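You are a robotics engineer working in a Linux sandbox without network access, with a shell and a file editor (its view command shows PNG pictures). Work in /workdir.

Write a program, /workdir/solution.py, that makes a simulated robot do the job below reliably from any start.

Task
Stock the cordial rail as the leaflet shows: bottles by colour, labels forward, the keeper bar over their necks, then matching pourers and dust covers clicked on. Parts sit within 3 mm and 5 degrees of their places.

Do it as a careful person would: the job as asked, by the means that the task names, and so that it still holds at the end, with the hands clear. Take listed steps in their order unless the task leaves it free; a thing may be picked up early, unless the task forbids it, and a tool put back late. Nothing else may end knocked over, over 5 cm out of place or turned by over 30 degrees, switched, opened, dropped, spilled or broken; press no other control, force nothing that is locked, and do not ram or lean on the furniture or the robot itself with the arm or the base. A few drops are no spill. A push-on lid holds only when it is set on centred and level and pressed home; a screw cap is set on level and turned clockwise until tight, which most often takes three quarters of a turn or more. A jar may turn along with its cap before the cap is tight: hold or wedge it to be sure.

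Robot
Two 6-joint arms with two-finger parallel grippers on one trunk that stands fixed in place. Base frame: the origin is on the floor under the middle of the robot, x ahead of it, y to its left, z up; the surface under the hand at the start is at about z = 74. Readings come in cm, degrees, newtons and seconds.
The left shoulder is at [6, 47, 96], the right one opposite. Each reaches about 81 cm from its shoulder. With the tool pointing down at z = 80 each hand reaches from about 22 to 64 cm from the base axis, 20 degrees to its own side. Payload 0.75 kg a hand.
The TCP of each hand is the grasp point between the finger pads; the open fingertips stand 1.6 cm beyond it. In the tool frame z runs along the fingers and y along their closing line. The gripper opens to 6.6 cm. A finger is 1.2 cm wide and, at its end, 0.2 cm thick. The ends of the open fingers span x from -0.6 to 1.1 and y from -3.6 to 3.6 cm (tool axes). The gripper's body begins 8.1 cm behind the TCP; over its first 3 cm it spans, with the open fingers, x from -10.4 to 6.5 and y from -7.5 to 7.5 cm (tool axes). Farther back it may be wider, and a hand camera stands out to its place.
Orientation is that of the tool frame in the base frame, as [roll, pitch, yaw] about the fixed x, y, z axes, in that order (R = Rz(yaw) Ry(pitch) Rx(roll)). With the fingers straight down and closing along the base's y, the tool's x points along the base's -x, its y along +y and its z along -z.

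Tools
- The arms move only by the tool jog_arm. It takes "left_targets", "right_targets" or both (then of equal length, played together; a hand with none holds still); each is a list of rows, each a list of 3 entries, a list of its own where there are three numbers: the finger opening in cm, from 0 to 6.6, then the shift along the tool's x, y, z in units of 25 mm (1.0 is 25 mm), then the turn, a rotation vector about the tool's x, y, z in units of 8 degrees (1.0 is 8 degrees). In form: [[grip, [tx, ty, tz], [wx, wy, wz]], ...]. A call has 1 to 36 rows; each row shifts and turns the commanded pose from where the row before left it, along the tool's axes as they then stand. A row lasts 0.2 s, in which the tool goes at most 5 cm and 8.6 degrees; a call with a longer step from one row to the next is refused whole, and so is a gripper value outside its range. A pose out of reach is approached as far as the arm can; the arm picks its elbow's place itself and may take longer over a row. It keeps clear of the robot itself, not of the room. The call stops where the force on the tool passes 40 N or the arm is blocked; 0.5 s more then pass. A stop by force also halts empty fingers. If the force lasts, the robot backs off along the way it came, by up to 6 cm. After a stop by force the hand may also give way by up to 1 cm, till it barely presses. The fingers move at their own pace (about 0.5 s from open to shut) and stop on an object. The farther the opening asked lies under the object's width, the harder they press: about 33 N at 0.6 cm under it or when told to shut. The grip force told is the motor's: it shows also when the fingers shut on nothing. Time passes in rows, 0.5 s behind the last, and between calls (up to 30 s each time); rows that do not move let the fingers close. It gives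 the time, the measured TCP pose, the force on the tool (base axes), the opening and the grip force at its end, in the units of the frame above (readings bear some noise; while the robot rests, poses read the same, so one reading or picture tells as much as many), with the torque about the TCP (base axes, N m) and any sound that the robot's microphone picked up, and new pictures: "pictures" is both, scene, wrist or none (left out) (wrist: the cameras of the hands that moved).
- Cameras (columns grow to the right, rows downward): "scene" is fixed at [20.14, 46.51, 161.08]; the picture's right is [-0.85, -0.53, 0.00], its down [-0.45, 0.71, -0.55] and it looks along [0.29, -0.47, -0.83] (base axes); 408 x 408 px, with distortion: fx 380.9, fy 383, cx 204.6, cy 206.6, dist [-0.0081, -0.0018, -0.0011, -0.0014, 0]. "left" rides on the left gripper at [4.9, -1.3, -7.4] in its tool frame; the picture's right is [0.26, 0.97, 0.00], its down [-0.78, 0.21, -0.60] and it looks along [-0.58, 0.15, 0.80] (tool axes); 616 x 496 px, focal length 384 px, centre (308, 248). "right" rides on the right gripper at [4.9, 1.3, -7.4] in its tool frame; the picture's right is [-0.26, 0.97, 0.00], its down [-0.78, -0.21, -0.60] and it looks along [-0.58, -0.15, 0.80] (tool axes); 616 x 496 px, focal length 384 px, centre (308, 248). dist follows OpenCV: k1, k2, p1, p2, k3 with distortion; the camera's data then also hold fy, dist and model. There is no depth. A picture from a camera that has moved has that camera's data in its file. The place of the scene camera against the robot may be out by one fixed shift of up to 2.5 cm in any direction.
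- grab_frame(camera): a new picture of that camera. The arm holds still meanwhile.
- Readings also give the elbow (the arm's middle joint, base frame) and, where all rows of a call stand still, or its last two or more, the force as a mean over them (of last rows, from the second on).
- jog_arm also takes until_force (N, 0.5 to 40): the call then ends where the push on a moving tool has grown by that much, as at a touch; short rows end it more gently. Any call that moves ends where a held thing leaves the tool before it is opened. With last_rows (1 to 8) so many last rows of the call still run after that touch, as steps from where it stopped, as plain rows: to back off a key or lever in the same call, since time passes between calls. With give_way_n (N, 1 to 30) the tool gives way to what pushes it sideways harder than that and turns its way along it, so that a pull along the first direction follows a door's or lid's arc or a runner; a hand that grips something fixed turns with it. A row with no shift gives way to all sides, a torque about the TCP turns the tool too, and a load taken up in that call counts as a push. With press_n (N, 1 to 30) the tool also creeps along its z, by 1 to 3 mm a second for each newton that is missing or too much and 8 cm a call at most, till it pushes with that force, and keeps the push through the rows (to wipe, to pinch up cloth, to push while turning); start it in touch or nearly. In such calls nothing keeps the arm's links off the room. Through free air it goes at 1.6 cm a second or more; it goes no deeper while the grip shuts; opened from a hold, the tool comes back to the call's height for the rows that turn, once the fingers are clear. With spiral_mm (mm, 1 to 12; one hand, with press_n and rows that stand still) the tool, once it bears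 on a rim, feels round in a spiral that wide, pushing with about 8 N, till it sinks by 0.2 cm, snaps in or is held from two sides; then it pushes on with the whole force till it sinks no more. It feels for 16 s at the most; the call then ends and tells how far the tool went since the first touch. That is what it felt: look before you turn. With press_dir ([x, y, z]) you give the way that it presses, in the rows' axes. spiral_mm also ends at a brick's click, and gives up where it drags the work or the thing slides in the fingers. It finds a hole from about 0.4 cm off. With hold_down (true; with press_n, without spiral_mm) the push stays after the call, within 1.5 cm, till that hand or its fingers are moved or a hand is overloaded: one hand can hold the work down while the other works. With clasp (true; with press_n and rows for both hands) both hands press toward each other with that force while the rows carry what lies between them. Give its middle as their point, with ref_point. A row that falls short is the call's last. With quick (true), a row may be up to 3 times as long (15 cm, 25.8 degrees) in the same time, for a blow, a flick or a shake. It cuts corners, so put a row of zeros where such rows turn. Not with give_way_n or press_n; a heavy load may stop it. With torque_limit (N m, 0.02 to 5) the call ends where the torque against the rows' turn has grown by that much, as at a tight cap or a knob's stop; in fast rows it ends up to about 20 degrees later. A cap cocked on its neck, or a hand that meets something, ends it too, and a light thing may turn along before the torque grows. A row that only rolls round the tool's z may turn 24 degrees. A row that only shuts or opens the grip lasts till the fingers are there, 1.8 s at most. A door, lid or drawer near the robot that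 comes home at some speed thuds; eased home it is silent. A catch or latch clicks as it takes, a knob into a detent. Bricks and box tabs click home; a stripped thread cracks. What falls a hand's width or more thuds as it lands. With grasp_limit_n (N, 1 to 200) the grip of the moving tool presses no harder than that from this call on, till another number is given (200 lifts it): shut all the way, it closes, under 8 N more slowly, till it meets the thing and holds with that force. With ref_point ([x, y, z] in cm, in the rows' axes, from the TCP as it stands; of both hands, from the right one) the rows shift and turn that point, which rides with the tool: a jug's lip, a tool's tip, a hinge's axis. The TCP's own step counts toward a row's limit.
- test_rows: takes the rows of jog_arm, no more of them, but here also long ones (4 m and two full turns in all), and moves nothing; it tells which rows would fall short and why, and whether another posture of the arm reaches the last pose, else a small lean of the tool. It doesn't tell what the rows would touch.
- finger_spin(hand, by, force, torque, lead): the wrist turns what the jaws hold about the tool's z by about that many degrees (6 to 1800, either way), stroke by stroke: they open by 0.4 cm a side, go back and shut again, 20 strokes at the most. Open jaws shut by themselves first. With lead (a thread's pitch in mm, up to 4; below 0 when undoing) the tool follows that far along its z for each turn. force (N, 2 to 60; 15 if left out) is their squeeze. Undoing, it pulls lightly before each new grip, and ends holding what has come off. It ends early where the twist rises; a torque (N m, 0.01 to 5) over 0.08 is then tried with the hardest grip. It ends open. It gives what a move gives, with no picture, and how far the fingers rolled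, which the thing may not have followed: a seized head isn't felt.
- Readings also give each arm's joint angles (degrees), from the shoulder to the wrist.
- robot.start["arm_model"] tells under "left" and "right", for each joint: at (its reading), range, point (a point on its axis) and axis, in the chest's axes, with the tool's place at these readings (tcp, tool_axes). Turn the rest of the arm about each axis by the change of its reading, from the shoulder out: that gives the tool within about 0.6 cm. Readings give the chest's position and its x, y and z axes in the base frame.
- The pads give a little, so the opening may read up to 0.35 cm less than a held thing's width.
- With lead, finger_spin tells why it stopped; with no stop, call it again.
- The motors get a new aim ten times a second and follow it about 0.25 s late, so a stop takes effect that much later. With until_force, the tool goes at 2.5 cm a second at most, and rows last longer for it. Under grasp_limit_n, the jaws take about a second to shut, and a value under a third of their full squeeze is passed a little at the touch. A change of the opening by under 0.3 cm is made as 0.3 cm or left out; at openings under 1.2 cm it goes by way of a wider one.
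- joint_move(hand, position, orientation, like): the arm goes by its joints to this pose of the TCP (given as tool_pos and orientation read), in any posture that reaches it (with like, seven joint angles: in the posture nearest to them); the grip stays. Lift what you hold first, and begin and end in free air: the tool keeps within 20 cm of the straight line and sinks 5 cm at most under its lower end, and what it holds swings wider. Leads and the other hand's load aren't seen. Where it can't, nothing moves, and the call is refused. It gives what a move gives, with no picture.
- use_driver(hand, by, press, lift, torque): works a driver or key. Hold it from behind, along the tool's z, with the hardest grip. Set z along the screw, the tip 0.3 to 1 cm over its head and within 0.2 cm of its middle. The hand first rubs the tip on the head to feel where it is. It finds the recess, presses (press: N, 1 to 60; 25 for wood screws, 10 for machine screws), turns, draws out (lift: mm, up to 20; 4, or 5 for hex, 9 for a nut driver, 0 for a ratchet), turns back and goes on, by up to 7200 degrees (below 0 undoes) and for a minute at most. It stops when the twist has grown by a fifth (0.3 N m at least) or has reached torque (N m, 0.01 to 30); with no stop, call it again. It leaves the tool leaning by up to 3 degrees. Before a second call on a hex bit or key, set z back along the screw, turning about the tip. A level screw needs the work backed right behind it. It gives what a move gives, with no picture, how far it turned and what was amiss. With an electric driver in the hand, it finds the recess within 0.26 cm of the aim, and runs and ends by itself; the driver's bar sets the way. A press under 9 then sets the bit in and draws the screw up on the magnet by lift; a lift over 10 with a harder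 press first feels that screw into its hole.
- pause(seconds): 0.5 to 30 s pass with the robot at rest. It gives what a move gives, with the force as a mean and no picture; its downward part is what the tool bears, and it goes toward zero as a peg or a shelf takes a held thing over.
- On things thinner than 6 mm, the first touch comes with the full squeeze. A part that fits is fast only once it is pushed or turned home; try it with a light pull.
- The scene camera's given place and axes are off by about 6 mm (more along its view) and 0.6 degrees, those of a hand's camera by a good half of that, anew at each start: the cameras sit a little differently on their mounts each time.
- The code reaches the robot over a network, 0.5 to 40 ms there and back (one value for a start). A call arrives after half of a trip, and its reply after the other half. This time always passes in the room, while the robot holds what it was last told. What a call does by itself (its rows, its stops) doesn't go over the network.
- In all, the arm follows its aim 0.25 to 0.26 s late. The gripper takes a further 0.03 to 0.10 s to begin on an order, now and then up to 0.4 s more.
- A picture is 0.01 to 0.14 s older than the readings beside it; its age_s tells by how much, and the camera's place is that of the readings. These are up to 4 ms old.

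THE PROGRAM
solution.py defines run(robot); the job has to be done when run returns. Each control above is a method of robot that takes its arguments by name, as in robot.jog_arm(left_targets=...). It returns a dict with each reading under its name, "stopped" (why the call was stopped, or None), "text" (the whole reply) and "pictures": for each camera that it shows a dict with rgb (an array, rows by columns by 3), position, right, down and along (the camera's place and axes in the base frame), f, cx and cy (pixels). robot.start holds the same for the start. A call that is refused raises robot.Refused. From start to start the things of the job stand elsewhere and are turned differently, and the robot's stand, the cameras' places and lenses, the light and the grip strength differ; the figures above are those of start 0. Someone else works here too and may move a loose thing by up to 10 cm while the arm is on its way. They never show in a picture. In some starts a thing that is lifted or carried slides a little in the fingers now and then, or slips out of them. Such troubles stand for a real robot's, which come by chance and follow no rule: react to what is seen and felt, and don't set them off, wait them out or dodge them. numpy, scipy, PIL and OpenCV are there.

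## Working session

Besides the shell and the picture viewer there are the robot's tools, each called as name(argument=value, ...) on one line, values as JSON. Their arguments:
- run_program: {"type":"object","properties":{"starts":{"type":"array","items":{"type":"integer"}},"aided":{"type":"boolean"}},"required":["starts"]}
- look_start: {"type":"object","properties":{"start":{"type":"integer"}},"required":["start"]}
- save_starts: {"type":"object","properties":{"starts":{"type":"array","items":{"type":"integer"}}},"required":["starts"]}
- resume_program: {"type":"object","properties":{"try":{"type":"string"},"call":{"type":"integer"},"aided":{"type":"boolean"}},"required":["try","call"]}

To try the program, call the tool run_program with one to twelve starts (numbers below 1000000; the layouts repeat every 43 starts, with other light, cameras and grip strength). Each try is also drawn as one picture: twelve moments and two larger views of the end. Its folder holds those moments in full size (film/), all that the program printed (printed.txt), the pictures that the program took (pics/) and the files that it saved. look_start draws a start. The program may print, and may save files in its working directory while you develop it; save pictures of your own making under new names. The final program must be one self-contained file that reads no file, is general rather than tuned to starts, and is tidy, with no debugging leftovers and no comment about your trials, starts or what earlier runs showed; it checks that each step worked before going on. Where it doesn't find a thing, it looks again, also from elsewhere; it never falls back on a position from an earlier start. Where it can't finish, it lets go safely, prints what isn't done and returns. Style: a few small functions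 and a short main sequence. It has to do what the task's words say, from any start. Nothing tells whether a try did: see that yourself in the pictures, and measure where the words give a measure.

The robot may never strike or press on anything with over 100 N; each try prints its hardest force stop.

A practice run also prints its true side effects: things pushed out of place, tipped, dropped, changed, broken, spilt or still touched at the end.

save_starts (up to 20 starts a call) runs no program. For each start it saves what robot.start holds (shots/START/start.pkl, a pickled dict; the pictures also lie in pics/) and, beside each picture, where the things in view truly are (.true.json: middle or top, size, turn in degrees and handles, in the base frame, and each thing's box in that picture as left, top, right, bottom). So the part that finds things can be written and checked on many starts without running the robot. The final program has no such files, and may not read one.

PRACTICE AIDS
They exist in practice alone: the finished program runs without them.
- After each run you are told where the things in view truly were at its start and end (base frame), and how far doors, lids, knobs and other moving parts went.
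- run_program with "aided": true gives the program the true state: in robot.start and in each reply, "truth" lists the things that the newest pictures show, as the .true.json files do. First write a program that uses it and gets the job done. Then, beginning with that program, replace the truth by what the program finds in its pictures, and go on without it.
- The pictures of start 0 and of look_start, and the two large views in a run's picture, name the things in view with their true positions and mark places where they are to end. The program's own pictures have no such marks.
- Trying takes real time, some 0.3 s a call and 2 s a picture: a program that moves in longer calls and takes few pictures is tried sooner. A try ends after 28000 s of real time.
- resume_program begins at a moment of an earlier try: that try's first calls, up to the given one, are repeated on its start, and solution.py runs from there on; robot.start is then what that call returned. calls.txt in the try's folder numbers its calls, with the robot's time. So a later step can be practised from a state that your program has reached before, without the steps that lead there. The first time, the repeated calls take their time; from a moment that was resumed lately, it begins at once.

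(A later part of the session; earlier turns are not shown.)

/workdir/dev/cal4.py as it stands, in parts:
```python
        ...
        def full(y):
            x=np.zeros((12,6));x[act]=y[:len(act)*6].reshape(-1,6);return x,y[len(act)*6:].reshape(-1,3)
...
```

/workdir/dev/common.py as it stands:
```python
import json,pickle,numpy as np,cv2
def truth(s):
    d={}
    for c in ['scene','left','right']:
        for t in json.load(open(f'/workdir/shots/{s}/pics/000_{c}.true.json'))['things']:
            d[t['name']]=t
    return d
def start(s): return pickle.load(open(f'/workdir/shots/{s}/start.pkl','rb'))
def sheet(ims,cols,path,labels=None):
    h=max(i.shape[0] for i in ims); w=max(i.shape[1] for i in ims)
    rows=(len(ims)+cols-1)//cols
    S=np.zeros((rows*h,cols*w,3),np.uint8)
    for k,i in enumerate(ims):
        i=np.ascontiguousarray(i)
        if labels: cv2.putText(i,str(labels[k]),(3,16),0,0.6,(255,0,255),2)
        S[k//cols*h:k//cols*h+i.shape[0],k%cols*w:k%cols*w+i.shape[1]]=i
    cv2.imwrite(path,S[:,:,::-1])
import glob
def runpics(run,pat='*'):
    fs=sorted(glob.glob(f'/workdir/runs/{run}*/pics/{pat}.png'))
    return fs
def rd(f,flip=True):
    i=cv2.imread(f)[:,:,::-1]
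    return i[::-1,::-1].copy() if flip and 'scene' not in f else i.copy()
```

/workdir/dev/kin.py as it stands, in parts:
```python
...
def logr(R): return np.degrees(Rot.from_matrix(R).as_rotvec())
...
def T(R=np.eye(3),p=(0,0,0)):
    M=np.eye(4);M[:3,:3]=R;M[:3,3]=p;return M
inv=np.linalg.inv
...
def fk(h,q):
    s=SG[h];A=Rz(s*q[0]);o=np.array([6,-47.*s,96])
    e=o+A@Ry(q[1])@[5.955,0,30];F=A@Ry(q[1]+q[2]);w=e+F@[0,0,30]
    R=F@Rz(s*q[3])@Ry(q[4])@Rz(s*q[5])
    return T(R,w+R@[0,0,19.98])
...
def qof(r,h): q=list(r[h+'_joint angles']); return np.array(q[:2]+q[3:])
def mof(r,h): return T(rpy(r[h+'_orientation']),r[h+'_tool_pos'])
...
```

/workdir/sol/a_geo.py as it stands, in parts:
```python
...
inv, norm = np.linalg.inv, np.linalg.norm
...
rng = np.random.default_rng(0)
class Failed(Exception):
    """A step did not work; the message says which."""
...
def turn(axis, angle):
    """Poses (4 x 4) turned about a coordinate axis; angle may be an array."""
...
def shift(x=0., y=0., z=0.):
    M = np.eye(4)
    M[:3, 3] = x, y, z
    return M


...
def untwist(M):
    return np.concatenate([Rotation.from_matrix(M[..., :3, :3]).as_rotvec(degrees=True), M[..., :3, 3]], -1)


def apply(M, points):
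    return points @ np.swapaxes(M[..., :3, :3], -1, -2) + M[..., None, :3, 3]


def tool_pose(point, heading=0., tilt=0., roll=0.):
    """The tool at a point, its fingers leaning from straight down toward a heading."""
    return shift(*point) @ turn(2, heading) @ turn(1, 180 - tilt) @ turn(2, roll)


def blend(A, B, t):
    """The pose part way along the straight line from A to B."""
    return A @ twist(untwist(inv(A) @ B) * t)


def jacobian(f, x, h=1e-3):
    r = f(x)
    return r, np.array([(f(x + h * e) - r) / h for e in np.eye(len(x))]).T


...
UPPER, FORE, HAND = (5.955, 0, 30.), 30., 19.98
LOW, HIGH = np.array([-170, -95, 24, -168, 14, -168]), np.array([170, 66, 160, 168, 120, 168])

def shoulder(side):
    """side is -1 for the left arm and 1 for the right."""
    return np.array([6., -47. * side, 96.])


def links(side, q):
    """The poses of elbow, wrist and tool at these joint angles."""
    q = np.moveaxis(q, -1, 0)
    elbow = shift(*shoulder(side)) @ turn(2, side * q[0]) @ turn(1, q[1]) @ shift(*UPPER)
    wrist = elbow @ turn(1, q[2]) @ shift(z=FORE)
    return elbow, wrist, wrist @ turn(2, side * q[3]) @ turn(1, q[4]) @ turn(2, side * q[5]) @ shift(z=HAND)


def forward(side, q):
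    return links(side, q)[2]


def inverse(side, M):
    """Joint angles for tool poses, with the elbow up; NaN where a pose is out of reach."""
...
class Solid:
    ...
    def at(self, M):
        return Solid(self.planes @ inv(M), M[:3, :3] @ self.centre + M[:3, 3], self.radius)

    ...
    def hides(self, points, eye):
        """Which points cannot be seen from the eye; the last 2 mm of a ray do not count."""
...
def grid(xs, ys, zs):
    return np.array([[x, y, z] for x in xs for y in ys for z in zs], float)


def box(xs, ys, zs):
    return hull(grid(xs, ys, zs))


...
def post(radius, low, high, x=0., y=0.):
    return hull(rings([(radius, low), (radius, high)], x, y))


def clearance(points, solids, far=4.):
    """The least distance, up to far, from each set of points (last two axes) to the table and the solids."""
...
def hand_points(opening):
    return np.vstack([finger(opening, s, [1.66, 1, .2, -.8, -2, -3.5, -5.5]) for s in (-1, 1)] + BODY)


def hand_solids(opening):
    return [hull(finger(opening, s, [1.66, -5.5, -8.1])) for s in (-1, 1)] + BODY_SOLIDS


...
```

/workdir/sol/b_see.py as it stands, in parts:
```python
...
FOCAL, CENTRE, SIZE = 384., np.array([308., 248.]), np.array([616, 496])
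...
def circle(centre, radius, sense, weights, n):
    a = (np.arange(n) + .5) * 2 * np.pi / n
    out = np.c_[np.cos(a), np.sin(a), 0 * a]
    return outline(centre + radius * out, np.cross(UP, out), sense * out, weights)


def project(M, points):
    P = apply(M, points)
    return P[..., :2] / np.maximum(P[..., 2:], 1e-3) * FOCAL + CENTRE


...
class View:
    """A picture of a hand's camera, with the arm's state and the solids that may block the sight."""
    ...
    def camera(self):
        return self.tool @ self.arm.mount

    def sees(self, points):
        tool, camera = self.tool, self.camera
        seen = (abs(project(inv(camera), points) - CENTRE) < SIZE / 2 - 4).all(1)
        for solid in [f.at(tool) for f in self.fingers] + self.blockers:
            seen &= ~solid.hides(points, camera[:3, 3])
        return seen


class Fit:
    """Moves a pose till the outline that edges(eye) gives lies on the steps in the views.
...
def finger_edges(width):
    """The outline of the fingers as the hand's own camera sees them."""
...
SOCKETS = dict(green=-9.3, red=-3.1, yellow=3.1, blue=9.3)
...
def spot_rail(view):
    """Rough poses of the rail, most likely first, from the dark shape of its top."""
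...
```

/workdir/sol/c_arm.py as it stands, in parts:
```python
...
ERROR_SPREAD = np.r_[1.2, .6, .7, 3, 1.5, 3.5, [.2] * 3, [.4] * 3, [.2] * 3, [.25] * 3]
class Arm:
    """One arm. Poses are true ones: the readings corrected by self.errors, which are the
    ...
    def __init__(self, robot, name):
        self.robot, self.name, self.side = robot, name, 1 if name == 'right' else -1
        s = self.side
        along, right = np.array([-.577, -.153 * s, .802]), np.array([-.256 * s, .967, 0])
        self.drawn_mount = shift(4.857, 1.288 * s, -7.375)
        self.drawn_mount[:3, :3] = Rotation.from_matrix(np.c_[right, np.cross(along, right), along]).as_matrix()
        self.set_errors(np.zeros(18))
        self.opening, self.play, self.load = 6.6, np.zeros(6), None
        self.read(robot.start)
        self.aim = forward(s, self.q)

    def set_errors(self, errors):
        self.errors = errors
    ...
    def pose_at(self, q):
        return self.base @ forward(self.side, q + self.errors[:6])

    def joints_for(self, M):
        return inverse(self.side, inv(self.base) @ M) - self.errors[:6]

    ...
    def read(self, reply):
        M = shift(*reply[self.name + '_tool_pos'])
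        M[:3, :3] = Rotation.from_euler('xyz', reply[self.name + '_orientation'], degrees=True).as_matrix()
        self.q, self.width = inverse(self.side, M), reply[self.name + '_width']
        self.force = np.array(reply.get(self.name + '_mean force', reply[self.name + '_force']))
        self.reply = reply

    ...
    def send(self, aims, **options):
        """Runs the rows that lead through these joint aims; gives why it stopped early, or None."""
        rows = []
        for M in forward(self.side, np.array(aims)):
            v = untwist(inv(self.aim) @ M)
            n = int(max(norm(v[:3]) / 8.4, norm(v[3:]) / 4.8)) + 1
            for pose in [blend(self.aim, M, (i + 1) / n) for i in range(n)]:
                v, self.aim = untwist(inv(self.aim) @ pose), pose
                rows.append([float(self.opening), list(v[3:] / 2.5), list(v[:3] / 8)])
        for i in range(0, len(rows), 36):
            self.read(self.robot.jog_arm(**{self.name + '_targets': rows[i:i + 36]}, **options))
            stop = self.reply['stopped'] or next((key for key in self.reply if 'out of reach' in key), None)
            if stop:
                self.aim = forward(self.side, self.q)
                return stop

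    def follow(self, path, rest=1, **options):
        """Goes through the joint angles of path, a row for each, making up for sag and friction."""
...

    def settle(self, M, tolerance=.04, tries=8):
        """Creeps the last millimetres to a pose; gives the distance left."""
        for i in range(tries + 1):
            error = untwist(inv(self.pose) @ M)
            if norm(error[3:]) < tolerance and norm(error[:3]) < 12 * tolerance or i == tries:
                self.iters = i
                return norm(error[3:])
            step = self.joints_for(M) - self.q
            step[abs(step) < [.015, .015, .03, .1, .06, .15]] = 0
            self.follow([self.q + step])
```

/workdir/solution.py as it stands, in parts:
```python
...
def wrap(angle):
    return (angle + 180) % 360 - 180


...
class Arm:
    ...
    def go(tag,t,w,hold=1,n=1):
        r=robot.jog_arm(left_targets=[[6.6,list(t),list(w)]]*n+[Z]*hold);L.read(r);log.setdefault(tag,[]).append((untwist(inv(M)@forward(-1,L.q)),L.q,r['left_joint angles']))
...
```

```bash
cd /workdir/dev; python3 - <<'E'
from kin import *
log=pickle.load(open('../runs/015_start7/log.pkl','rb'))
for k in('rampRy','Th+'):
    for e,q,a in log[k]: print('  ',q,a)
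log=pickle.load(open('../runs/009_start1/log.pkl','rb'))
E=[];E2=[]
for l in log:
    if l.get('pic') is not None and l['h']=='left':
        p=l['pic'];C=T(np.array([p['right'],p['down'],p['along']]).T,p['position'])
        for EE,M in((E,mof(l['r'],'left')),(E2,fk('left',qof(l['r'],'left')))):
            D=inv(M)@C;EE.append(np.r_[logr(D[:3,:3]@np.array([[.256,-.776,-.577],[.967,.205,.153],[0,-.597,.802]]).T),D[:3,3]])
np.set_printoptions(precision=3)
print(np.std(E,0),np.mean(E,0),np.std(E2,0),np.mean(E2,0),p['right'],p['position'].tolist() if hasattr(p['position'],'tolist') else p['position'])
E
```

```text
   [40.29 24.82 64.88 -5.29 62.48  7.12] [40.3, 24.8, 0.0, 64.8, -5.3, 62.6, 7.2]
   [40.28 24.84 64.84 -5.28 62.51  7.11] [40.3, 24.8, 0.0, 64.8, -5.3, 62.5, 7.2]
   [40.31 25.18 64.3  -5.38 63.22  7.23] [40.3, 25.2, 0.0, 64.3, -5.3, 63.3, 7.1]
   [40.3  25.2  64.28 -5.38 63.23  7.22] [40.3, 25.2, 0.0, 64.2, -5.3, 63.3, 7.1]
   [40.3  25.2  64.26 -5.38 63.24  7.22] [40.3, 25.2, 0.0, 64.2, -5.4, 63.3, 7.1]
   [40.29 25.22 64.25 -5.37 63.24  7.21] [40.3, 25.3, 0.0, 64.2, -5.4, 63.3, 7.1]
   [40.29 25.22 64.25 -5.37 63.24  7.21] [40.3, 25.3, 0.0, 64.2, -5.4, 63.3, 7.1]
   [40.28 25.45 63.78 -5.13 63.85  7.15] [40.3, 25.5, 0.0, 63.7, -5.1, 64.0, 7.1]
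   [40.27 25.47 63.73 -5.12 63.88  7.14] [40.3, 25.5, 0.0, 63.7, -5.1, 64.0, 7.1]
   [40.27 25.5  63.68 -5.12 63.9   7.14] [40.3, 25.5, 0.0, 63.6, -5.1, 64.0, 7.1]
   [40.27 25.5  63.68 -5.12 63.9   7.14] [40.3, 25.5, 0.0, 63.6, -5.1, 64.0, 7.1]
   [40.27 25.72 63.14 -5.15 64.72  7.1 ] [40.3, 25.8, 0.0, 63.1, -5.1, 64.8, 7.1]
   [40.27 25.75 63.07 -5.15 64.76  7.1 ] [40.3, 25.8, 0.0, 63.1, -5.1, 64.8, 7.1]
   [40.27 25.77 63.04 -5.15 64.77  7.09] [40.3, 25.8, 0.0, 63.0, -5.1, 64.8, 7.1]
   [41.07 23.48 72.39 -6.66 54.05 13.89] [41.1, 23.6, 0.0, 72.3, -6.7, 54.2, 13.8]
   [40.9  23.51 72.18 -6.54 54.2  13.66] [40.9, 23.5, 0.0, 72.1, -6.6, 54.3, 13.6]
   [40.96 23.5  71.89 -6.58 54.41 13.71] [41.0, 23.5, 0.0, 71.9, -6.6, 54.5, 13.7]
   [41.27 23.51 71.23 -6.71 54.88 13.91] [41.3, 23.5, 0.0, 71.3, -6.7, 54.9, 13.9]
   [41.41 23.47 72.01 -6.87 54.37 14.28] [41.4, 23.5, 0.0, 72.0, -6.8, 54.5, 14.2]
   [41.15 23.49 72.28 -6.67 54.25 13.96] [41.2, 23.5, 0.0, 72.3, -6.7, 54.3, 14.0]
   [41.07 23.2  72.98 -6.74 53.95 13.98] [41.0, 23.3, 0.0, 72.9, -6.7, 54.1, 13.8]
[0.046 0.036 0.035 0.037 0.038 0.02 ] [ 0.001 -0.01  -0.082  4.881 -1.299 -7.377] [0.061 0.055 0.047 0.045 0.041 0.025] [-0.003 -0.062 -0.133  4.873 -1.301 -7.381] [0.131 0.991 0.043] [37.66, 41.39, 107.38]
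```

```bash
cd /workdir; python3 - <<'E'
s=open('sol/c_arm.py').read()
a=s.index("    def settle(")
s=s[:a]+'''    def settle(self, M, point=(0, 0, 0), tolerance=.07, tries=8):
        """Creeps the last millimetres, till a point that rides on the tool is where it would be at the pose M."""
        point = np.r_[point, 1]
        for _ in range(tries):
            pose = self.pose
            askew = norm(untwist(inv(pose) @ M)[:3]) > .9
            error = ((M - pose) @ point)[:3]
            if not askew and norm(error * [1, 1, .6]) < tolerance:
                return
            self.follow([self.joints_for(M if askew else shift(*error) @ pose)])

    def points(self):
        """Points all over the hand and what it holds, in the tool's frame."""
        points = hand_points(max(self.opening, self.width))
        return points if self.load is None else np.vstack([points, apply(self.load.grasp, self.load.points)])

    def solids(self):
        elbow, wrist, _ = links(self.side, self.q + self.errors[:6])
        forearm = post(5, -FORE, 0).at(self.base @ wrist)
        return [solid.at(self.pose) for solid in hand_solids(self.width)] + [forearm]

    def reaches(self, q):
        return ((q > LOW) & (q < HIGH)).all(-1)

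    def room(self, q, solids):
        """The clearance of the hand and its load at each set of joint angles."""
        return clearance(apply(self.pose_at(q), self.points()), solids)

    def paced(self, corners, pace=1.):
        """Joint angles, one for each row, along straight pieces in joint space, with a soft start and end."""
        fine = np.vstack([corners[:1]] + [np.linspace(a, b, 21)[1:] for a, b in zip(corners, corners[1:])])
        M = forward(self.side, fine)
        steps = untwist(inv(M[:-1]) @ M[1:])
        cost = np.max([norm(steps[:, :3], axis=1) / 7.5, norm(steps[:, 3:], axis=1) / 4,
                       abs(np.diff(fine, axis=0)).max(1) / 10], 0) / pace
        along = np.r_[0, np.cumsum(cost)]
        n = int(along[-1] + 2.5)
        speed = np.minimum(np.minimum(np.arange(n) + .7, n - np.arange(n) - .3), 2)
        marks = along[-1] * np.cumsum(speed) / speed.sum()
        return np.array([np.interp(marks, along, column) for column in fine.T]).T

    def travel(self, q, solids, margin=2.):
        """Goes to joint angles by the shortest way found that keeps clear of the solids."""
        margin = min(margin, self.room(np.array([self.q, q]), solids).min() - .2)
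        for attempt in range(300):
            stray = min(attempt, 60) / 60 * np.array([20, 15, 20, 40, 30, 40])
            lift = np.array([0, -min(attempt * 2, 20), 0, 0, 0, 0])
            via = np.linspace(self.q, q, 6)[[1, 4]] + lift + stray * rng.normal(size=(2, 6)) * (attempt > 10)
            path = self.paced(np.vstack([self.q, np.clip(via, LOW, HIGH) if attempt else via, q]))
            if (self.room(np.vstack([path, (path[1:] + path[:-1]) / 2]), solids) >= margin).all():
                return self.follow(path)
        raise Failed(f'no free way for the {self.name} arm')

    def slide(self, M, step=1., **options):
        """Goes straight to a pose, by about step in each row."""
        start = self.pose
        v = untwist(inv(start) @ M)
        n = int(max(norm(v[3:]) / step, norm(v[:3]) / step / 3)) + 1
        path = self.joints_for(np.array([blend(start, M, (i + 1) / n) for i in range(n)]))
        if np.isnan(path).any():
            raise Failed(f'out of the {self.name} arm\\'s reach')
        self.follow(path, **options)

    def grip(self, opening):
        self.opening = opening
        self.send([inverse(self.side, self.aim)] * 3)


# -------------------------------------------------------------- calibration

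class Survey:
    """Learns the arms' errors from sightings of the fingers and of landmarks that stand level."""

    def __init__(self, arms):
        self.arms, self.sightings, self.places = arms, [], []

    def note(self, view, fit, place=None):
        """place numbers the landmark's pose in self.places; None stands for the hand's own fingers."""
        spread = inv(fit.information + np.eye(6) * 1e-2) + np.diag([.05] * 3 + [.02] * 3) ** 2
        self.sightings.append((view.arm, view.q, inv(fit.pose) @ view.camera, np.linalg.cholesky(inv(spread)).T, place))

    def place_at(self, place, v):
        return self.places[place] @ shift(v[0], v[1]) @ turn(2, v[2])

    def misses(self, x):
        """The weighted miss of each sighting if the errors and the shifts of the places are x."""
        out = np.zeros((len(self.sightings), 6))
        places = [self.place_at(i, v) for i, v in enumerate(x[36:].reshape(-1, 3))]
        for arm, errors in zip(self.arms, x[:36].reshape(2, 18)):
            arm.set_errors(errors)
            mine = [i for i, s in enumerate(self.sightings) if s[0] is arm]
            if mine:
                _, q, seen, weight, place = zip(*[self.sightings[i] for i in mine])
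                tools = arm.pose_at(np.array(q))
                marks = np.array([tool if p is None else places[p] for tool, p in zip(tools, place)])
                out[mine] = (weight @ untwist(seen @ inv(tools @ arm.mount) @ marks)[..., None])[..., 0]
        return out

    def solve(self):
        """Updates the arms' errors and the places; gives the squared miss of each sighting."""
        x = np.r_[self.arms[0].errors, self.arms[1].errors, np.zeros(3 * len(self.places))]
        prior = np.r_[ERROR_SPREAD, ERROR_SPREAD, np.full(3 * len(self.places), 100.)] ** -2
        for i in range(4):
            r, J = jacobian(lambda x: self.misses(x).ravel(), x)
            w = np.repeat(1 / (1 + (r.reshape(-1, 6) ** 2).sum(1) / 25), 6) if i else np.ones(len(r))
            x = x - np.linalg.solve(J.T @ (J * w[:, None]) + np.diag(prior), J.T @ (w * r) + prior * x)
        misses = self.misses(x)
        self.places = [self.place_at(i, v) for i, v in enumerate(x[36:].reshape(-1, 3))]
        return (misses ** 2).sum(1)


def look_poses(arm, target, distances, slant=45., n=3000):
    """Random joint angles at which the hand's camera has a point in the open part of its picture."""
    heading, tilt, roll = rng.uniform(-180, 180, n), slant * np.sqrt(rng.random(n)), rng.uniform(-180, 180, n)
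    back = np.tile(np.eye(4), (n, 1, 1))
    back[:, 2, 3] = -rng.uniform(*distances, n)
    cameras = shift(*target) @ turn(2, heading) @ turn(1, 180 - tilt) @ turn(2, roll) @ back @ turn(0, -14)
    q = arm.joints_for(cameras @ inv(arm.mount))
    return q[arm.reaches(q)]


def varied(candidates, known, n):
    """n of the joint angles that differ most from the known ones and each other, in an order that is short to go."""
    scale, chosen = np.array([10, 10, 15, 50, 25, 80]), []
    for _ in range(n):
        gaps = norm((candidates[:, None] - np.array(known + chosen)) / scale, axis=2).min(1)
        chosen.append(candidates[gaps.argmax()])
    order = [known[-1]]
    while chosen:
        order.append(chosen.pop(int(np.argmin([abs(q - order[-1]).max() for q in chosen]))))
    return order[1:]

'''
s=s.replace("""        self.aim = forward(s, self.q)

    def set_errors""","""        self.aim = forward(s, self.q)

    def set_errors""")
open('sol/c_arm.py','w').write(s)
E
cat > dev/t_cal.py <<'E'
import pickle,time
np.set_printoptions(precision=2,suppress=True,linewidth=200)
TRUTH={};PICS=[]
def snap(arm,tag):
    r=arm.robot.grab_frame(camera=arm.name);v=View(arm,r['pictures'][arm.name]['rgb'])
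    for t in r.get('truth',[]): TRUTH[t['name']]=t
    PICS.append(dict(h=arm.name,q=arm.q,width=arm.width,rgb=r['pictures'][arm.name]['rgb'],tag=tag,truth=dict(TRUTH)));return v
CEIL=[box([20,120],[-70,70],[70,91]),box([76,120],[-120,70],[70,105])]
def run(robot):
    L=Arm(robot,'left');R=Arm(robot,'right');S=Survey([L,R]);t0=time.time()
    for t in robot.start.get('truth',[]): TRUTH[t['name']]=t
    park={A:A.joints_for(tool_pose([36,-42*A.side,106],0,10)) for A in(L,R)}
    R.travel(park[R],CEIL+L.solids());L.travel(L.joints_for(tool_pose([48,12,110],-40,0,180-20)),CEIL+R.solids())
    v=snap(L,'rail');sc,M=spot_rail(v)[0];print('spot',sc,M[:3,3]);S.places.append(M)
    for A,O,n in((L,R,12),(R,L,9)):
        if A is L: todo=[None]
        else: todo=[]
        C=look_poses(A,S.places[-1][:3,3]+[0,0,3],(24,36));C=C[A.room(C,CEIL+O.solids())>3];print(len(C))
        todo+=varied(C,[A.q],n)
        for i,q in enumerate(todo):
            if q is not None: A.travel(q,CEIL+O.solids());v=snap(A,'rail')
            if i<2:
                f=Fit([v],finger_edges(v.width),v.tool,[.3]*3+[.3]*3,40) if 0 else None
            k=sum(s[0] is A and s[4] is not None for s in S.sightings);big=k<5
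            guesses=[S.places[-1]]
            if big: 
                G=spot_rail(v)[0][1]
                guesses.append(G if G[:3,0]@S.places[-1][:3,0]>0 else G@turn(2,180))
            fits=[Fit([v],rail_edges,G,[3,3,3,1.5,1.5,1.5] if big else [1,1,1,.5,.5,.5],22 if big else 11) for G in guesses];f=max(fits,key=lambda f:f.count)
            d=untwist(inv(S.places[-1])@f.pose)
            if f.count>60 and f.share>.5: S.note(v,f,0);m=S.solve()
            print(A.name,i,[(g.count,round(g.share,2)) for g in fits],d,round(m[-1],1))
        A.travel(park[A],CEIL+O.solids())
    print(m.round());print(L.errors);print(R.errors);print(S.places[-1][:3,3],untwist(S.places[-1])[2],time.time()-t0)
    for A,O,names in((L,R,[k for k in TRUTH if 'cordial bottle' in k]),(R,L,[k for k in TRUTH if k.split()[0] in SOCKETS]+['keeper bar']*2)):
        for k in names:
            c=np.array(TRUTH[k]['centre']);C=look_poses(A,c+[0,0,3*(A is L)],(15,20) if k!='keeper bar' else (20,26),50);obs=([box([20,120],[-70,70],[70,88.8])] if A is L else [box([20,120],[-70,70],[70,81.5]),box([-15,15],[-4,4],[0,14.2]).at(S.places[-1])])+CEIL[1:]+O.solids()
            C=C[A.room(C,obs)>1.5]
            if not len(C): print('none',k);continue
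            for q in varied(C[:20],[A.q],2): A.travel(q,obs);snap(A,k)
        A.travel(park[A],obs)
    pickle.dump(dict(pics=PICS,errors=[L.errors,R.errors],rail=S.places[-1]),open('log.pkl','wb'))
E
cat sol/a_geo.py sol/b_see.py sol/c_arm.py dev/t_cal.py > solution.py
```

```text
(no output)
```

run_program(starts=[1,7], aided=true)

```text
start 1: the program crashed; ended at 3 s after 1 calls; force stops 0; side effects: none; picture: runs/016_start1/film.png
truly, at the start (base frame, cm): cordial rail middle [57.1, 12.5, 81.1], turned 108.0 degrees; keeper bar middle [49.8, -10.2, 76.2], turned 0.0 degrees; apple cordial bottle middle [47.4, 47.4, 81.8], turned -106.0 degrees; cherry cordial bottle middle [53.6, 36.8, 81.8], turned -106.0 degrees; lemon cordial bottle middle [56.0, 44.9, 81.8], turned -106.0 degrees; blueberry cordial bottle middle [45.0, 39.3, 81.8], turned -106.0 degrees; green pourer middle [54.3, -19.6, 76.1], turned 82.0 degrees; green dust cover middle [40.7, -22.8, 76.9], turned -90.0 degrees; red pourer middle [35.2, -17.5, 76.1], turned 157.0 degrees; red dust cover middle [61.1, -22.4, 75.5], turned 92.0 degrees; yellow pourer middle [63.6, -16.2, 76.1], turned 18.0 degrees; yellow dust cover middle [44.5, -20.7, 75.5], turned 26.0 degrees; blue pourer middle [46.7, -16.6, 78.3], turned -90.0 degrees; blue dust cover middle [52.7, -22.9, 76.9], turned -90.0 degrees; pourer board middle [49.7, -16.7, 75.4], turned -90.0 degrees; bottle board middle [50.5, 42.1, 74.6], turned -106.0 degrees
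truly, at the end (base frame, cm): cordial rail middle [57.1, 12.5, 81.1], turned 108.0 degrees; keeper bar middle [49.8, -10.2, 76.2], turned 0.0 degrees; apple cordial bottle middle [47.4, 47.4, 81.8], turned -106.0 degrees; cherry cordial bottle middle [53.6, 36.8, 81.8], turned -106.0 degrees; lemon cordial bottle middle [56.0, 44.9, 81.8], turned -106.0 degrees; blueberry cordial bottle middle [45.0, 39.3, 81.8], turned -106.0 degrees; green pourer middle [54.3, -19.6, 76.1], turned 82.0 degrees; green dust cover middle [40.7, -22.8, 76.9], turned -90.0 degrees; red pourer middle [35.2, -17.5, 76.1], turned 157.0 degrees; red dust cover middle [61.1, -22.4, 75.5], turned 92.0 degrees; yellow pourer middle [63.6, -16.2, 76.1], turned 18.0 degrees; yellow dust cover middle [44.5, -20.7, 75.5], turned 26.0 degrees; blue pourer middle [46.7, -16.6, 78.3], turned -90.0 degrees; blue dust cover middle [52.7, -22.9, 76.9], turned -90.0 degrees; bottle board middle [50.5, 42.1, 74.6], turned -106.0 degrees; sugar tin middle [58.5, -46.0, 74.9], turned -90.0 degrees
  r = _umath_linalg.det(a, signature=signature)
Traceback (most recent call last):
  File "solution.py", line 595, in run
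    R.travel(park[R],CEIL+L.solids());L.travel(L.joints_for(tool_pose([48,12,110],-40,0,180-20)),CEIL+R.solids())
                                      ~~~~~~~~^^^^^^^^^^^^^^^^^^^^^^^^^^^^^^^^^^^^^^^^^^^^^^^^^^^^^^^^^^^^^^^^^^^
  File "solution.py", line 499, in travel
    path = self.paced(np.vstack([self.q, np.clip(via, LOW, HIGH) if attempt else via, q]))
  File "solution.py", line 483, in paced
    steps = untwist(inv(M[:-1]) @ M[1:])
  File "solution.py", line 45, in untwist
    return np.concatenate([Rotation.from_matrix(M[..., :3, :3]).as_rotvec(degrees=True), M[..., :3, 3]], -1)
                           ~~~~~~~~~~~~~~~~~~~~^^^^^^^^^^^^^^^^
  File "scipy/spatial/transform/_rotation.pyx", line 1159, in scipy.spatial.transform._rotation.Rotation.from_matrix
numpy.linalg.LinAlgError: SVD did not converge

start 7: the program crashed; ended at 3 s after 1 calls; force stops 0; side effects: none; picture: runs/016_start7/film.png
truly, at the start (base frame, cm): cordial rail middle [45.9, 6.5, 81.1], turned -166.0 degrees; keeper bar middle [47.7, -7.8, 76.2], turned -6.0 degrees; apple cordial bottle middle [39.3, 44.4, 81.8], turned -85.0 degrees; cherry cordial bottle middle [49.0, 36.8, 81.8], turned -85.0 degrees; lemon cordial bottle middle [48.2, 45.2, 81.8], turned -85.0 degrees; blueberry cordial bottle middle [40.0, 36.0, 81.8], turned -85.0 degrees; green pourer middle [49.9, -14.6, 78.3], turned -96.0 degrees; green dust cover middle [39.2, -19.8, 75.5], turned 123.0 degrees; red pourer middle [34.9, -10.8, 76.1], turned 67.0 degrees; red dust cover middle [55.2, -21.4, 76.9], turned -96.0 degrees; yellow pourer middle [63.2, -18.9, 75.3], turned -38.0 degrees; yellow dust cover middle [45.8, -18.8, 75.5], turned 149.0 degrees; blue pourer middle [44.0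, -14.0, 78.3], turned -96.0 degrees; blue dust cover middle [51.3, -21.0, 75.5], turned 174.0 degrees; pourer board middle [47.0, -14.3, 75.4], turned -96.0 degrees; bottle board middle [44.1, 40.6, 74.6], turned -85.0 degrees
truly, at the end (base frame, cm): cordial rail middle [45.9, 6.5, 81.1], turned -166.0 degrees; keeper bar middle [47.7, -7.8, 76.2], turned -6.0 degrees; apple cordial bottle middle [39.3, 44.4, 81.8], turned -85.0 degrees; cherry cordial bottle middle [49.0, 36.8, 81.8], turned -85.0 degrees; lemon cordial bottle middle [48.2, 45.2, 81.8], turned -85.0 degrees; blueberry cordial bottle middle [40.0, 36.0, 81.8], turned -85.0 degrees; green pourer middle [49.9, -14.6, 78.3], turned -96.0 degrees; green dust cover middle [39.2, -19.8, 75.5], turned 123.0 degrees; red pourer middle [34.9, -10.8, 76.1], turned 67.0 degrees; red dust cover middle [55.2, -21.4, 76.9], turned -96.0 degrees; yellow pourer middle [63.2, -18.9, 75.3], turned -38.0 degrees; yellow dust cover middle [45.8, -18.8, 75.5], turned 149.0 degrees; blue pourer middle [44.0, -14.0, 78.3], turned -96.0 degrees; blue dust cover middle [51.3, -21.0, 75.5], turned 174.0 degrees; sugar tin middle [53.5, -46.0, 74.9], turned -90.0 degrees; bottle board middle [44.1, 40.6, 74.6], turned -85.0 degrees
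  r = _umath_linalg.det(a, signature=signature)
Traceback (most recent call last):
  File "solution.py", line 595, in run
    R.travel(park[R],CEIL+L.solids());L.travel(L.joints_for(tool_pose([48,12,110],-40,0,180-20)),CEIL+R.solids())
                                      ~~~~~~~~^^^^^^^^^^^^^^^^^^^^^^^^^^^^^^^^^^^^^^^^^^^^^^^^^^^^^^^^^^^^^^^^^^^
  File "solution.py", line 499, in travel
    path = self.paced(np.vstack([self.q, np.clip(via, LOW, HIGH) if attempt else via, q]))
  File "solution.py", line 483, in paced
    steps = untwist(inv(M[:-1]) @ M[1:])
  File "solution.py", line 45, in untwist
    return np.concatenate([Rotation.from_matrix(M[..., :3, :3]).as_rotvec(degrees=True), M[..., :3, 3]], -1)
                           ~~~~~~~~~~~~~~~~~~~~^^^^^^^^^^^^^^^^
  File "scipy/spatial/transform/_rotation.pyx", line 1159, in scipy.spatial.transform._rotation.Rotation.from_matrix
numpy.linalg.LinAlgError: SVD did not converge
```

```bash
cd /workdir; python3 - <<'E'
s=open('sol/c_arm.py').read()
s+='''
def widest_view(arm, candidates, points):
    """The joint angles from which the hand's camera sees most of the points, and which of them it sees."""
    fingers, eye, seen = hand_solids(arm.width)[:2], arm.mount[:3, 3], []
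    for tool in arm.pose_at(candidates):
        local = apply(inv(tool), points)
        inside = (abs(project(inv(arm.mount), local) - CENTRE) < SIZE / 2 - 10).all(1)
        seen.append(inside & ~fingers[0].hides(local, eye) & ~fingers[1].hides(local, eye))
    best = np.argmax(np.sum(seen, 1))
    return candidates[best], seen[best]

'''
open('sol/c_arm.py','w').write(s)
s=open('dev/t_cal.py').read()
s=s.replace("L.travel(L.joints_for(tool_pose([48,12,110],-40,0,180-20)),CEIL+R.solids())","C=look_poses(L,[49,8,77],(38,46));C=C[L.room(C,CEIL+R.solids())>3];q,seen=widest_view(L,C,grid(range(32,70,4),range(-14,32,4),[77]));print(len(C),q,seen.mean());L.travel(q,CEIL+R.solids())")
s=s.replace("def run(robot):","def main(robot):")
open('dev/t_cal.py','w').write(s)
E
cat > dev/wrap.py <<'E'

def run(robot):
    import sys,traceback
    out=sys.stdout;sys.stdout=open('out.txt','w',buffering=1)
    try: main(robot)
    except Exception as e:
        traceback.print_exc(file=sys.stdout);print('ERR',repr(e)[:200],file=out)
        if 'dump' in globals(): dump()
    sys.stdout=out
E
cat > dev/mock.py <<'E'
import sys,numpy as np,runpy,os
sys.path.insert(0,'/workdir/dev')
from common import truth,start
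from scipy.spatial.transform import Rotation as Rot
class Mock:
    class Refused(Exception): pass
    def __init__(s,n,G):
        s.G=G;s.n=n;st=start(n);s.M={};s.w={'left':6.6,'right':6.6};s.truth=list(truth(n).values());s.calls=0;s.rows=0;s.pics=0
        for h in s.w:
            M=np.eye(4);M[:3,:3]=Rot.from_euler('xyz',st[h+'_orientation'],degrees=True).as_matrix();M[:3,3]=st[h+'_tool_pos'];s.M[h]=M
        s.meas=dict(s.M);s.start=s.reply();s.start['pictures']=st['pictures'];s.start['truth']=s.truth
    def reply(s):
        r={'stopped':None,'text':'','time':s.rows*.2}
        for h,M in s.meas.items(): r.update({h+'_tool_pos':list(M[:3,3]),h+'_orientation':list(Rot.from_matrix(M[:3,:3]).as_euler('xyz',degrees=True)),h+'_width':s.w[h],h+'_force':[0,0,0],h+'_finger_force':0})
        return r
    def jog_arm(s,**k):
        G=s.G;s.calls+=1
        for h in s.w:
            side=1 if h=='right' else -1
            for g,t,w in k.get(h+'_targets',[]):
                assert np.linalg.norm(t)<=2 and np.linalg.norm(w)<=8.6/8 and 0<=g<=6.6
                s.M[h]=s.M[h]@G['twist'](np.r_[np.array(w)*8,np.array(t)*2.5]);s.w[h]=g;s.rows+=1
                c=G['inverse'](side,s.M[h]);q=G['inverse'](side,s.meas[h]);assert not np.isnan(c).any(),'aim out of reach'
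                r=np.linalg.norm((G['links'](side,c)[1][:3,3]-G['shoulder'](side))[:2]);c=c-[0,-.025*r,-.48,0,-.15,0];d=np.array([.2,.012*r,.22,.08,.12,.22])
                s.meas[h]=G['forward'](side,np.clip(q,c-d,c+d))
        return s.reply()
    def grab_frame(s,camera):
        s.pics+=1;return {'pictures':{camera:s.start['pictures'][camera]},'truth':s.truth}
if __name__=='__main__':
    os.chdir('/workdir/tmp');G=runpy.run_path('/workdir/solution.py')
    for n in sys.argv[1:]: G['main'](Mock(int(n),G))
E
cat sol/a_geo.py sol/b_see.py sol/c_arm.py dev/t_cal.py dev/wrap.py > solution.py; timeout 500 python3 dev/mock.py 1 2>&1 | tail -20
```

```text
left 7 [(17, 0.08), (36, 0.33)] [ -4.6    1.3  -63.34   0.54 -16.27  -1.89] 2147.6
left 8 [(19, 0.1), (71, 0.46)] [  2.56   0.63 -79.81  -2.8  -17.75   0.47] 2147.6
left 9 [(11, 0.06), (65, 0.53)] [  0.81   0.72 -69.29  -0.12 -12.93  -1.4 ] 168950.6
left 10 [(19, 0.09), (56, 0.49)] [  2.49   1.05 -59.76   3.29 -13.91  -0.77] 168950.6
left 11 [(15, 0.09), (63, 0.58)] [ -0.69  -0.44 -54.39   4.28 -12.47  -1.23] 20131.4
left 12 [(29, 0.18)] [-0.11 -0.6  -0.1  -0.36  0.36 -0.11] 20131.4
6
right 0 [(26, 0.14), (17, 0.16)] [ 1.71 -0.47  0.58  0.2  -0.17 -0.08] 20131.4
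right 1 [(26, 0.14), (21, 0.18)] [-1.96  2.06 -2.7   0.22 -0.23  0.13] 20131.4
right 2 [(23, 0.13), (19, 0.15)] [-1.49  1.81 -3.64 -0.07  0.1  -0.01] 20131.4
right 3 [(15, 0.08), (20, 0.17)] [ -0.57  -0.37 -28.36   4.3   17.     0.02] 20131.4
right 4 [(20, 0.11), (19, 0.19)] [ 1.56  3.09  0.41  0.99 -0.21 -1.54] 20131.4
right 5 [(32, 0.17), (13, 0.16)] [ 0.29  0.79  2.78 -0.17  0.11 -0.41] 20131.4
right 6 [(26, 0.14), (14, 0.17)] [-1.32  0.52  2.79 -0.26 -0.02 -0.21] 20131.4
right 7 [(26, 0.14), (14, 0.17)] [-1.32  0.52  2.79 -0.26 -0.02 -0.21] 20131.4
right 8 [(26, 0.14), (14, 0.17)] [-1.32  0.52  2.79 -0.26 -0.02 -0.21] 20131.4
[ 49647. 461436. 464291.   1369.  20131.]
[-0.01  0.46  0.86  7.78  0.37  0.82  0.03  0.02  0.   -0.   -0.   -0.24 -0.02  0.03 -0.    0.1   0.08  0.06]
[0. 0. 0. 0. 0. 0. 0. 0. 0. 0. 0. 0. 0. 0. 0. 0. 0. 0.]
[42.72 30.59 74.  ] 52.54079816878438 4.664960622787476
```

```bash
cd /workdir; sed -i 's/C=look_poses(A,S.places\[-1\]\[:3,3\]+\[0,0,3\],(24,36))/C=look_poses(A,S.places[-1][:3,3]+[0,0,3],(24,38),45 if A is L else 58,12000)/' dev/t_cal.py; cat > dev/mk.sh <<'E'
#!/bin/bash
cd /workdir; cat sol/[a-y]_*.py "$@" dev/wrap.py > solution.py; python3 -m py_compile solution.py
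E
chmod +x dev/mk.sh; dev/mk.sh dev/t_cal.py
```

```text
(no output)
```

run_program(starts=[1,7], aided=true)

```text
start 1: the program ran to its end; ended at 265 s after 111 calls; force stops 0; side effects: none; picture: runs/017_start1/film.png
truly, at the start (base frame, cm): cordial rail middle [57.1, 12.5, 81.1], turned 108.0 degrees; keeper bar middle [49.8, -10.2, 76.2], turned 0.0 degrees; apple cordial bottle middle [47.4, 47.4, 81.8], turned -106.0 degrees; cherry cordial bottle middle [53.6, 36.8, 81.8], turned -106.0 degrees; lemon cordial bottle middle [56.0, 44.9, 81.8], turned -106.0 degrees; blueberry cordial bottle middle [45.0, 39.3, 81.8], turned -106.0 degrees; green pourer middle [54.3, -19.6, 76.1], turned 82.0 degrees; green dust cover middle [40.7, -22.8, 76.9], turned -90.0 degrees; red pourer middle [35.2, -17.5, 76.1], turned 157.0 degrees; red dust cover middle [61.1, -22.4, 75.5], turned 92.0 degrees; yellow pourer middle [63.6, -16.2, 76.1], turned 18.0 degrees; yellow dust cover middle [44.5, -20.7, 75.5], turned 26.0 degrees; blue pourer middle [46.7, -16.6, 78.3], turned -90.0 degrees; blue dust cover middle [52.7, -22.9, 76.9], turned -90.0 degrees; pourer board middle [49.7, -16.7, 75.4], turned -90.0 degrees; bottle board middle [50.5, 42.1, 74.6], turned -106.0 degrees
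truly, at the end (base frame, cm): cordial rail middle [57.1, 12.5, 81.1], turned 108.0 degrees; keeper bar middle [49.8, -10.2, 76.2], turned 0.0 degrees; apple cordial bottle middle [47.4, 47.4, 81.8], turned -106.0 degrees; cherry cordial bottle middle [53.6, 36.8, 81.8], turned -106.0 degrees; lemon cordial bottle middle [56.0, 44.9, 81.8], turned -106.0 degrees; blueberry cordial bottle middle [45.0, 39.3, 81.8], turned -106.0 degrees; green pourer middle [54.3, -19.6, 76.1], turned 82.0 degrees; green dust cover middle [40.7, -22.8, 76.9], turned -90.0 degrees; red pourer middle [35.2, -17.5, 76.1], turned 157.0 degrees; red dust cover middle [61.1, -22.4, 75.5], turned 92.0 degrees; yellow pourer middle [63.6, -16.2, 76.1], turned 18.0 degrees; yellow dust cover middle [44.5, -20.7, 75.5], turned 26.0 degrees; blue pourer middle [46.7, -16.6, 78.3], turned -90.0 degrees; blue dust cover middle [52.7, -22.9, 76.9], turned -90.0 degrees; bottle board middle [50.5, 42.1, 74.6], turned -106.0 degrees; sugar tin middle [58.5, -46.0, 74.9], turned -90.0 degrees

start 7: the program ran to its end; ended at 266 s after 113 calls; force stops 0; side effects: none; picture: runs/017_start7/film.png
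truly, at the start (base frame, cm): cordial rail middle [45.9, 6.5, 81.1], turned -166.0 degrees; keeper bar middle [47.7, -7.8, 76.2], turned -6.0 degrees; apple cordial bottle middle [39.3, 44.4, 81.8], turned -85.0 degrees; cherry cordial bottle middle [49.0, 36.8, 81.8], turned -85.0 degrees; lemon cordial bottle middle [48.2, 45.2, 81.8], turned -85.0 degrees; blueberry cordial bottle middle [40.0, 36.0, 81.8], turned -85.0 degrees; green pourer middle [49.9, -14.6, 78.3], turned -96.0 degrees; green dust cover middle [39.2, -19.8, 75.5], turned 123.0 degrees; red pourer middle [34.9, -10.8, 76.1], turned 67.0 degrees; red dust cover middle [55.2, -21.4, 76.9], turned -96.0 degrees; yellow pourer middle [63.2, -18.9, 75.3], turned -38.0 degrees; yellow dust cover middle [45.8, -18.8, 75.5], turned 149.0 degrees; blue pourer middle [44.0, -14.0, 78.3], turned -96.0 degrees; blue dust cover middle [51.3, -21.0, 75.5], turned 174.0 degrees; pourer board middle [47.0, -14.3, 75.4], turned -96.0 degrees; bottle board middle [44.1, 40.6, 74.6], turned -85.0 degrees
truly, at the end (base frame, cm): cordial rail middle [45.9, 6.5, 81.1], turned -166.0 degrees; keeper bar middle [47.7, -7.8, 76.2], turned -6.0 degrees; apple cordial bottle middle [39.3, 44.4, 81.8], turned -85.0 degrees; cherry cordial bottle middle [49.0, 36.8, 81.8], turned -85.0 degrees; lemon cordial bottle middle [48.2, 45.2, 81.8], turned -85.0 degrees; blueberry cordial bottle middle [40.0, 36.0, 81.8], turned -85.0 degrees; green pourer middle [49.9, -14.6, 78.3], turned -96.0 degrees; green dust cover middle [39.2, -19.8, 75.5], turned 123.0 degrees; red pourer middle [34.9, -10.8, 76.1], turned 67.0 degrees; red dust cover middle [55.2, -21.4, 76.9], turned -96.0 degrees; yellow pourer middle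 [63.2, -18.9, 75.3], turned -38.0 degrees; yellow dust cover middle [45.8, -18.8, 75.5], turned 149.0 degrees; blue pourer middle [44.0, -14.0, 78.3], turned -96.0 degrees; blue dust cover middle [51.3, -21.0, 75.5], turned 174.0 degrees; bottle board middle [44.1, 40.6, 74.6], turned -85.0 degrees; sugar tin middle [53.5, -46.0, 74.9], turned -90.0 degrees
```

```bash
cd /workdir; cat runs/017*/out.txt
```

```text
964 [  64.77  -32.26  143.79  -71.96   29.21 -108.64] 0.8916666666666667
spot 0.6116625 [55. 14. 74.]
1780
left 0 [(152, 0.99), (152, 0.99)] [ 2.33  0.57 -3.62 -1.13 -1.33 -1.13] 0.0
left 1 [(189, 0.98), (189, 0.98)] [ 0.41 -0.48 -0.03  0.28  0.31 -0.18] 0.1
left 2 [(183, 0.99), (183, 0.99)] [ 0.15  0.01 -0.19 -0.03  0.05 -0.01] 0.3
left 3 [(211, 0.97), (152, 0.96)] [ 0.31 -0.19  0.17  0.2   0.03 -0.23] 0.8
left 4 [(174, 1.0), (174, 1.0)] [-0.07  0.01  0.09 -0.02  0.01 -0.04] 0.3
left 5 [(190, 0.98)] [ 0.05  0.   -0.01  0.02  0.07 -0.02] 0.3
left 6 [(172, 0.94)] [ 0.08 -0.05 -0.04 -0.05  0.04  0.07] 0.4
left 7 [(167, 0.98)] [ 0.08 -0.07  0.06  0.01  0.03  0.03] 0.3
left 8 [(170, 0.98)] [-0.01 -0.05  0.   -0.   -0.01 -0.01] 0.2
left 9 [(126, 0.98)] [ 0.07  0.24 -0.09  0.    0.02  0.02] 1.0
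left 10 [(154, 0.99)] [-0.12  0.08  0.01 -0.03 -0.03 -0.  ] 2.1
left 11 [(174, 0.96)] [-0.13 -0.    0.01 -0.01 -0.02 -0.03] 0.9
left 12 [(169, 0.95)] [-0.08 -0.02  0.03  0.02 -0.02  0.05] 0.6
164
right 0 [(183, 0.98), (183, 0.98)] [-0.97  5.47  2.46 -1.41  0.61  0.55] 0.0
right 1 [(181, 0.98), (181, 0.98)] [-0.13 -0.01  0.08 -0.02 -0.07  0.1 ] 0.3
right 2 [(168, 0.97), (168, 0.97)] [-0.23  0.22 -0.32 -0.28 -0.15 -0.08] 0.2
right 3 [(152, 0.92), (152, 0.92)] [ 0.07  0.11  0.03 -0.02  0.02  0.06] 0.3
right 4 [(165, 0.98), (165, 0.98)] [ 0.28  0.07  0.08 -0.01  0.08 -0.09] 0.9
right 5 [(195, 0.96)] [ 0.17  0.23 -0.12 -0.04 -0.02 -0.03] 1.5
right 6 [(192, 0.98)] [ 0.21  0.21  0.01 -0.06  0.    0.01] 4.0
right 7 [(177, 0.99)] [ 0.18 -0.   -0.01  0.02  0.03 -0.02] 0.8
right 8 [(204, 0.9)] [-0.14  0.08  0.02 -0.15 -0.05  0.11] 7.8
[1. 1. 1. 2. 1. 1. 1. 0. 0. 2. 1. 1. 1. 3. 3. 1. 3. 2. 1. 4. 1. 8.]
[ 0.79  0.04 -0.   -2.49 -0.24 -0.15  0.17 -0.09 -0.02 -0.1   0.01  0.03 -0.06 -0.28  0.   -0.    0.09 -0.04]
[-0.64 -0.21  0.26  2.35 -0.51  4.44  0.19 -0.03 -0.02  0.1  -0.01 -0.11 -0.01  0.04  0.01 -0.03  0.02  0.04]
[57.06 12.73 74.  ] 108.40283613807402 78.59888768196106
964 [  64.77  -32.26  143.79  -71.96   29.21 -108.64] 0.8916666666666667
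spot 0.6034415 [44.5  5.5 74. ]
2077
left 0 [(170, 0.99), (170, 0.99)] [-0.66 -0.57  2.62  0.36 -0.6  -0.34] 1.0
left 1 [(173, 0.97), (173, 0.97)] [ 1.07  0.99  0.67  0.19  0.53 -0.74] 0.2
left 2 [(230, 0.95), (230, 0.95)] [ 0.19  0.11 -0.03  0.11  0.15  0.06] 0.8
left 3 [(178, 0.98), (178, 0.98)] [ 0.09 -0.07 -0.09  0.07  0.11 -0.03] 0.8
left 4 [(151, 1.0), (47, 0.25)] [-0.43 -0.28  0.14 -0.03 -0.02 -0.12] 3.0
left 5 [(235, 1.0)] [-0.06  0.19  0.   -0.03  0.02  0.06] 1.9
left 6 [(161, 0.98)] [ 0.02 -0.1  -0.05  0.04 -0.01 -0.03] 1.4
left 7 [(161, 0.99)] [-0.31  0.12  0.03 -0.05 -0.06  0.04] 2.0
left 8 [(219, 0.97)] [-0.04 -0.02  0.05 -0.02  0.03 -0.06] 3.5
left 9 [(180, 0.99)] [ 0.25 -0.1  -0.03 -0.01  0.04 -0.02] 1.8
left 10 [(168, 0.99)] [ 0.07  0.08  0.01 -0.    0.07  0.06] 5.6
left 11 [(200, 0.99)] [-0.2   0.15  0.07  0.02  0.07 -0.03] 11.5
left 12 [(176, 0.97)] [-0.   -0.07  0.05  0.03 -0.02 -0.  ] 1.2
730
right 0 [(194, 0.97), (194, 0.97)] [-2.28 -3.53  1.57  1.45 -0.32 -1.16] 0.1
right 1 [(183, 0.99), (183, 0.99)] [-0.21 -0.31  0.14 -0.3  -0.69 -0.11] 0.7
right 2 [(152, 0.99), (2, 0.02)] [-0.3   0.22 -0.33  0.14 -0.04 -0.11] 4.2
right 3 [(175, 0.99), (175, 0.99)] [-0.6   0.15 -0.01 -0.08 -0.08 -0.15] 1.6
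right 4 [(179, 0.99), (179, 0.99)] [-0.21  0.06  0.05 -0.2  -0.05  0.04] 4.5
right 5 [(187, 0.99)] [ 0.26 -0.02 -0.04  0.02 -0.05  0.01] 1.3
right 6 [(179, 0.99)] [ 0.29 -0.03 -0.16  0.07  0.1   0.02] 15.2
right 7 [(171, 0.93)] [-0.16  0.04  0.1  -0.08  0.05  0.05] 3.5
right 8 [(175, 0.96)] [ 0.13 -0.04  0.07  0.01  0.01  0.06] 2.2
[ 2.  3.  4.  1.  2.  3.  3.  7.  2.  2.  5. 13.  1.  3.  4.  7.  5.  8.  4. 23.  4.  2.]
[-0.03  0.34 -0.44  0.77  1.69  0.65  0.16 -0.16  0.   -0.07  0.19  0.1   0.16 -0.11 -0.    0.18 -0.14 -0.47]
[-1.02 -0.11  0.2   2.92  1.88  2.54  0.05  0.03 -0.03  0.07 -0.19  0.07 -0.12 -0.2   0.01 -0.07 -0.55  0.57]
[45.3  6.5 74. ] 13.81023674275569 77.66918849945068
```

```bash
cd /workdir/dev; cat > off.py <<'E'
import glob,pickle,sys,os
sys.path.insert(0,'/workdir/dev')
for f in sorted(glob.glob('/workdir/sol/[a-y]_*.py')): exec(compile(open(f).read(),f,'exec'))
from common import sheet,truth,start
np.set_printoptions(precision=2,suppress=True,linewidth=200)
class Rob: start=start(0)
def load(run):
    d=pickle.load(open(glob.glob(f'/workdir/runs/{run}/log.pkl')[0],'rb'));A={h:Arm(Rob,h) for h in('left','right')};V=[]
    for a,e in zip(A.values(),d['errors']): a.set_errors(e)
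    for p in d['pics']:
        a=A[p['h']];a.q=p['q'];a.width=p['width'];rgb=p['rgb'] if p['rgb'].ndim==3 else cv2.imdecode(p['rgb'],1);v=View(a,rgb);v.rgb=rgb;v.tag=p['tag'];v.truth=p.get('truth');v.info=p;V.append(v)
    return d,V
def gauge(d,V):
    t=V[-1].truth['cordial rail'];M=shift(*t['centre'][:2],74)@turn(2,t['yaw']);R=d['rail']
    if R[:3,0]@M[:3,0]<0: M=M@turn(2,180)
    return shift(*(R[:3,3]-M[:3,3]))
def crop(v,P,half,size,draw=None):
    u=project(inv(v.camera),np.array([P]))[0];h=half*384/norm(v.camera[:3,3]-P);s=size/2/h
    A=np.array([[-s,0,size/2+s*u[0]],[0,-s,size/2+s*u[1]]]);im=cv2.warpAffine(v.rgb,A,(size,size),flags=cv2.INTER_CUBIC)
    for pts,col in draw or []:
        for p in pts@A[:,:2].T+A[:,2]: cv2.circle(im,(int(p[0]*16),int(p[1]*16)),16,col,-1,cv2.LINE_AA,4)
    return im
E
python3 - <<'E'
exec(open('off.py').read())
ims=[]
for run,names in(('017_start1',['green pourer','red pourer','yellow dust cover','green dust cover']),('017_start7',['yellow pourer','cherry cordial bottle'])):
    d,V=load(run);G=gauge(d,V)
    for v in V:
        if v.tag in names: ims.append(crop(v,np.array(v.truth[v.tag]['centre'])+G[:3,3]+[0,0,2*('bottle' in v.tag)],7 if 'bottle' in v.tag else 3.6,450))
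sheet(ims,4,'../tmp/a.png')
E
```

```text
(no output)
```

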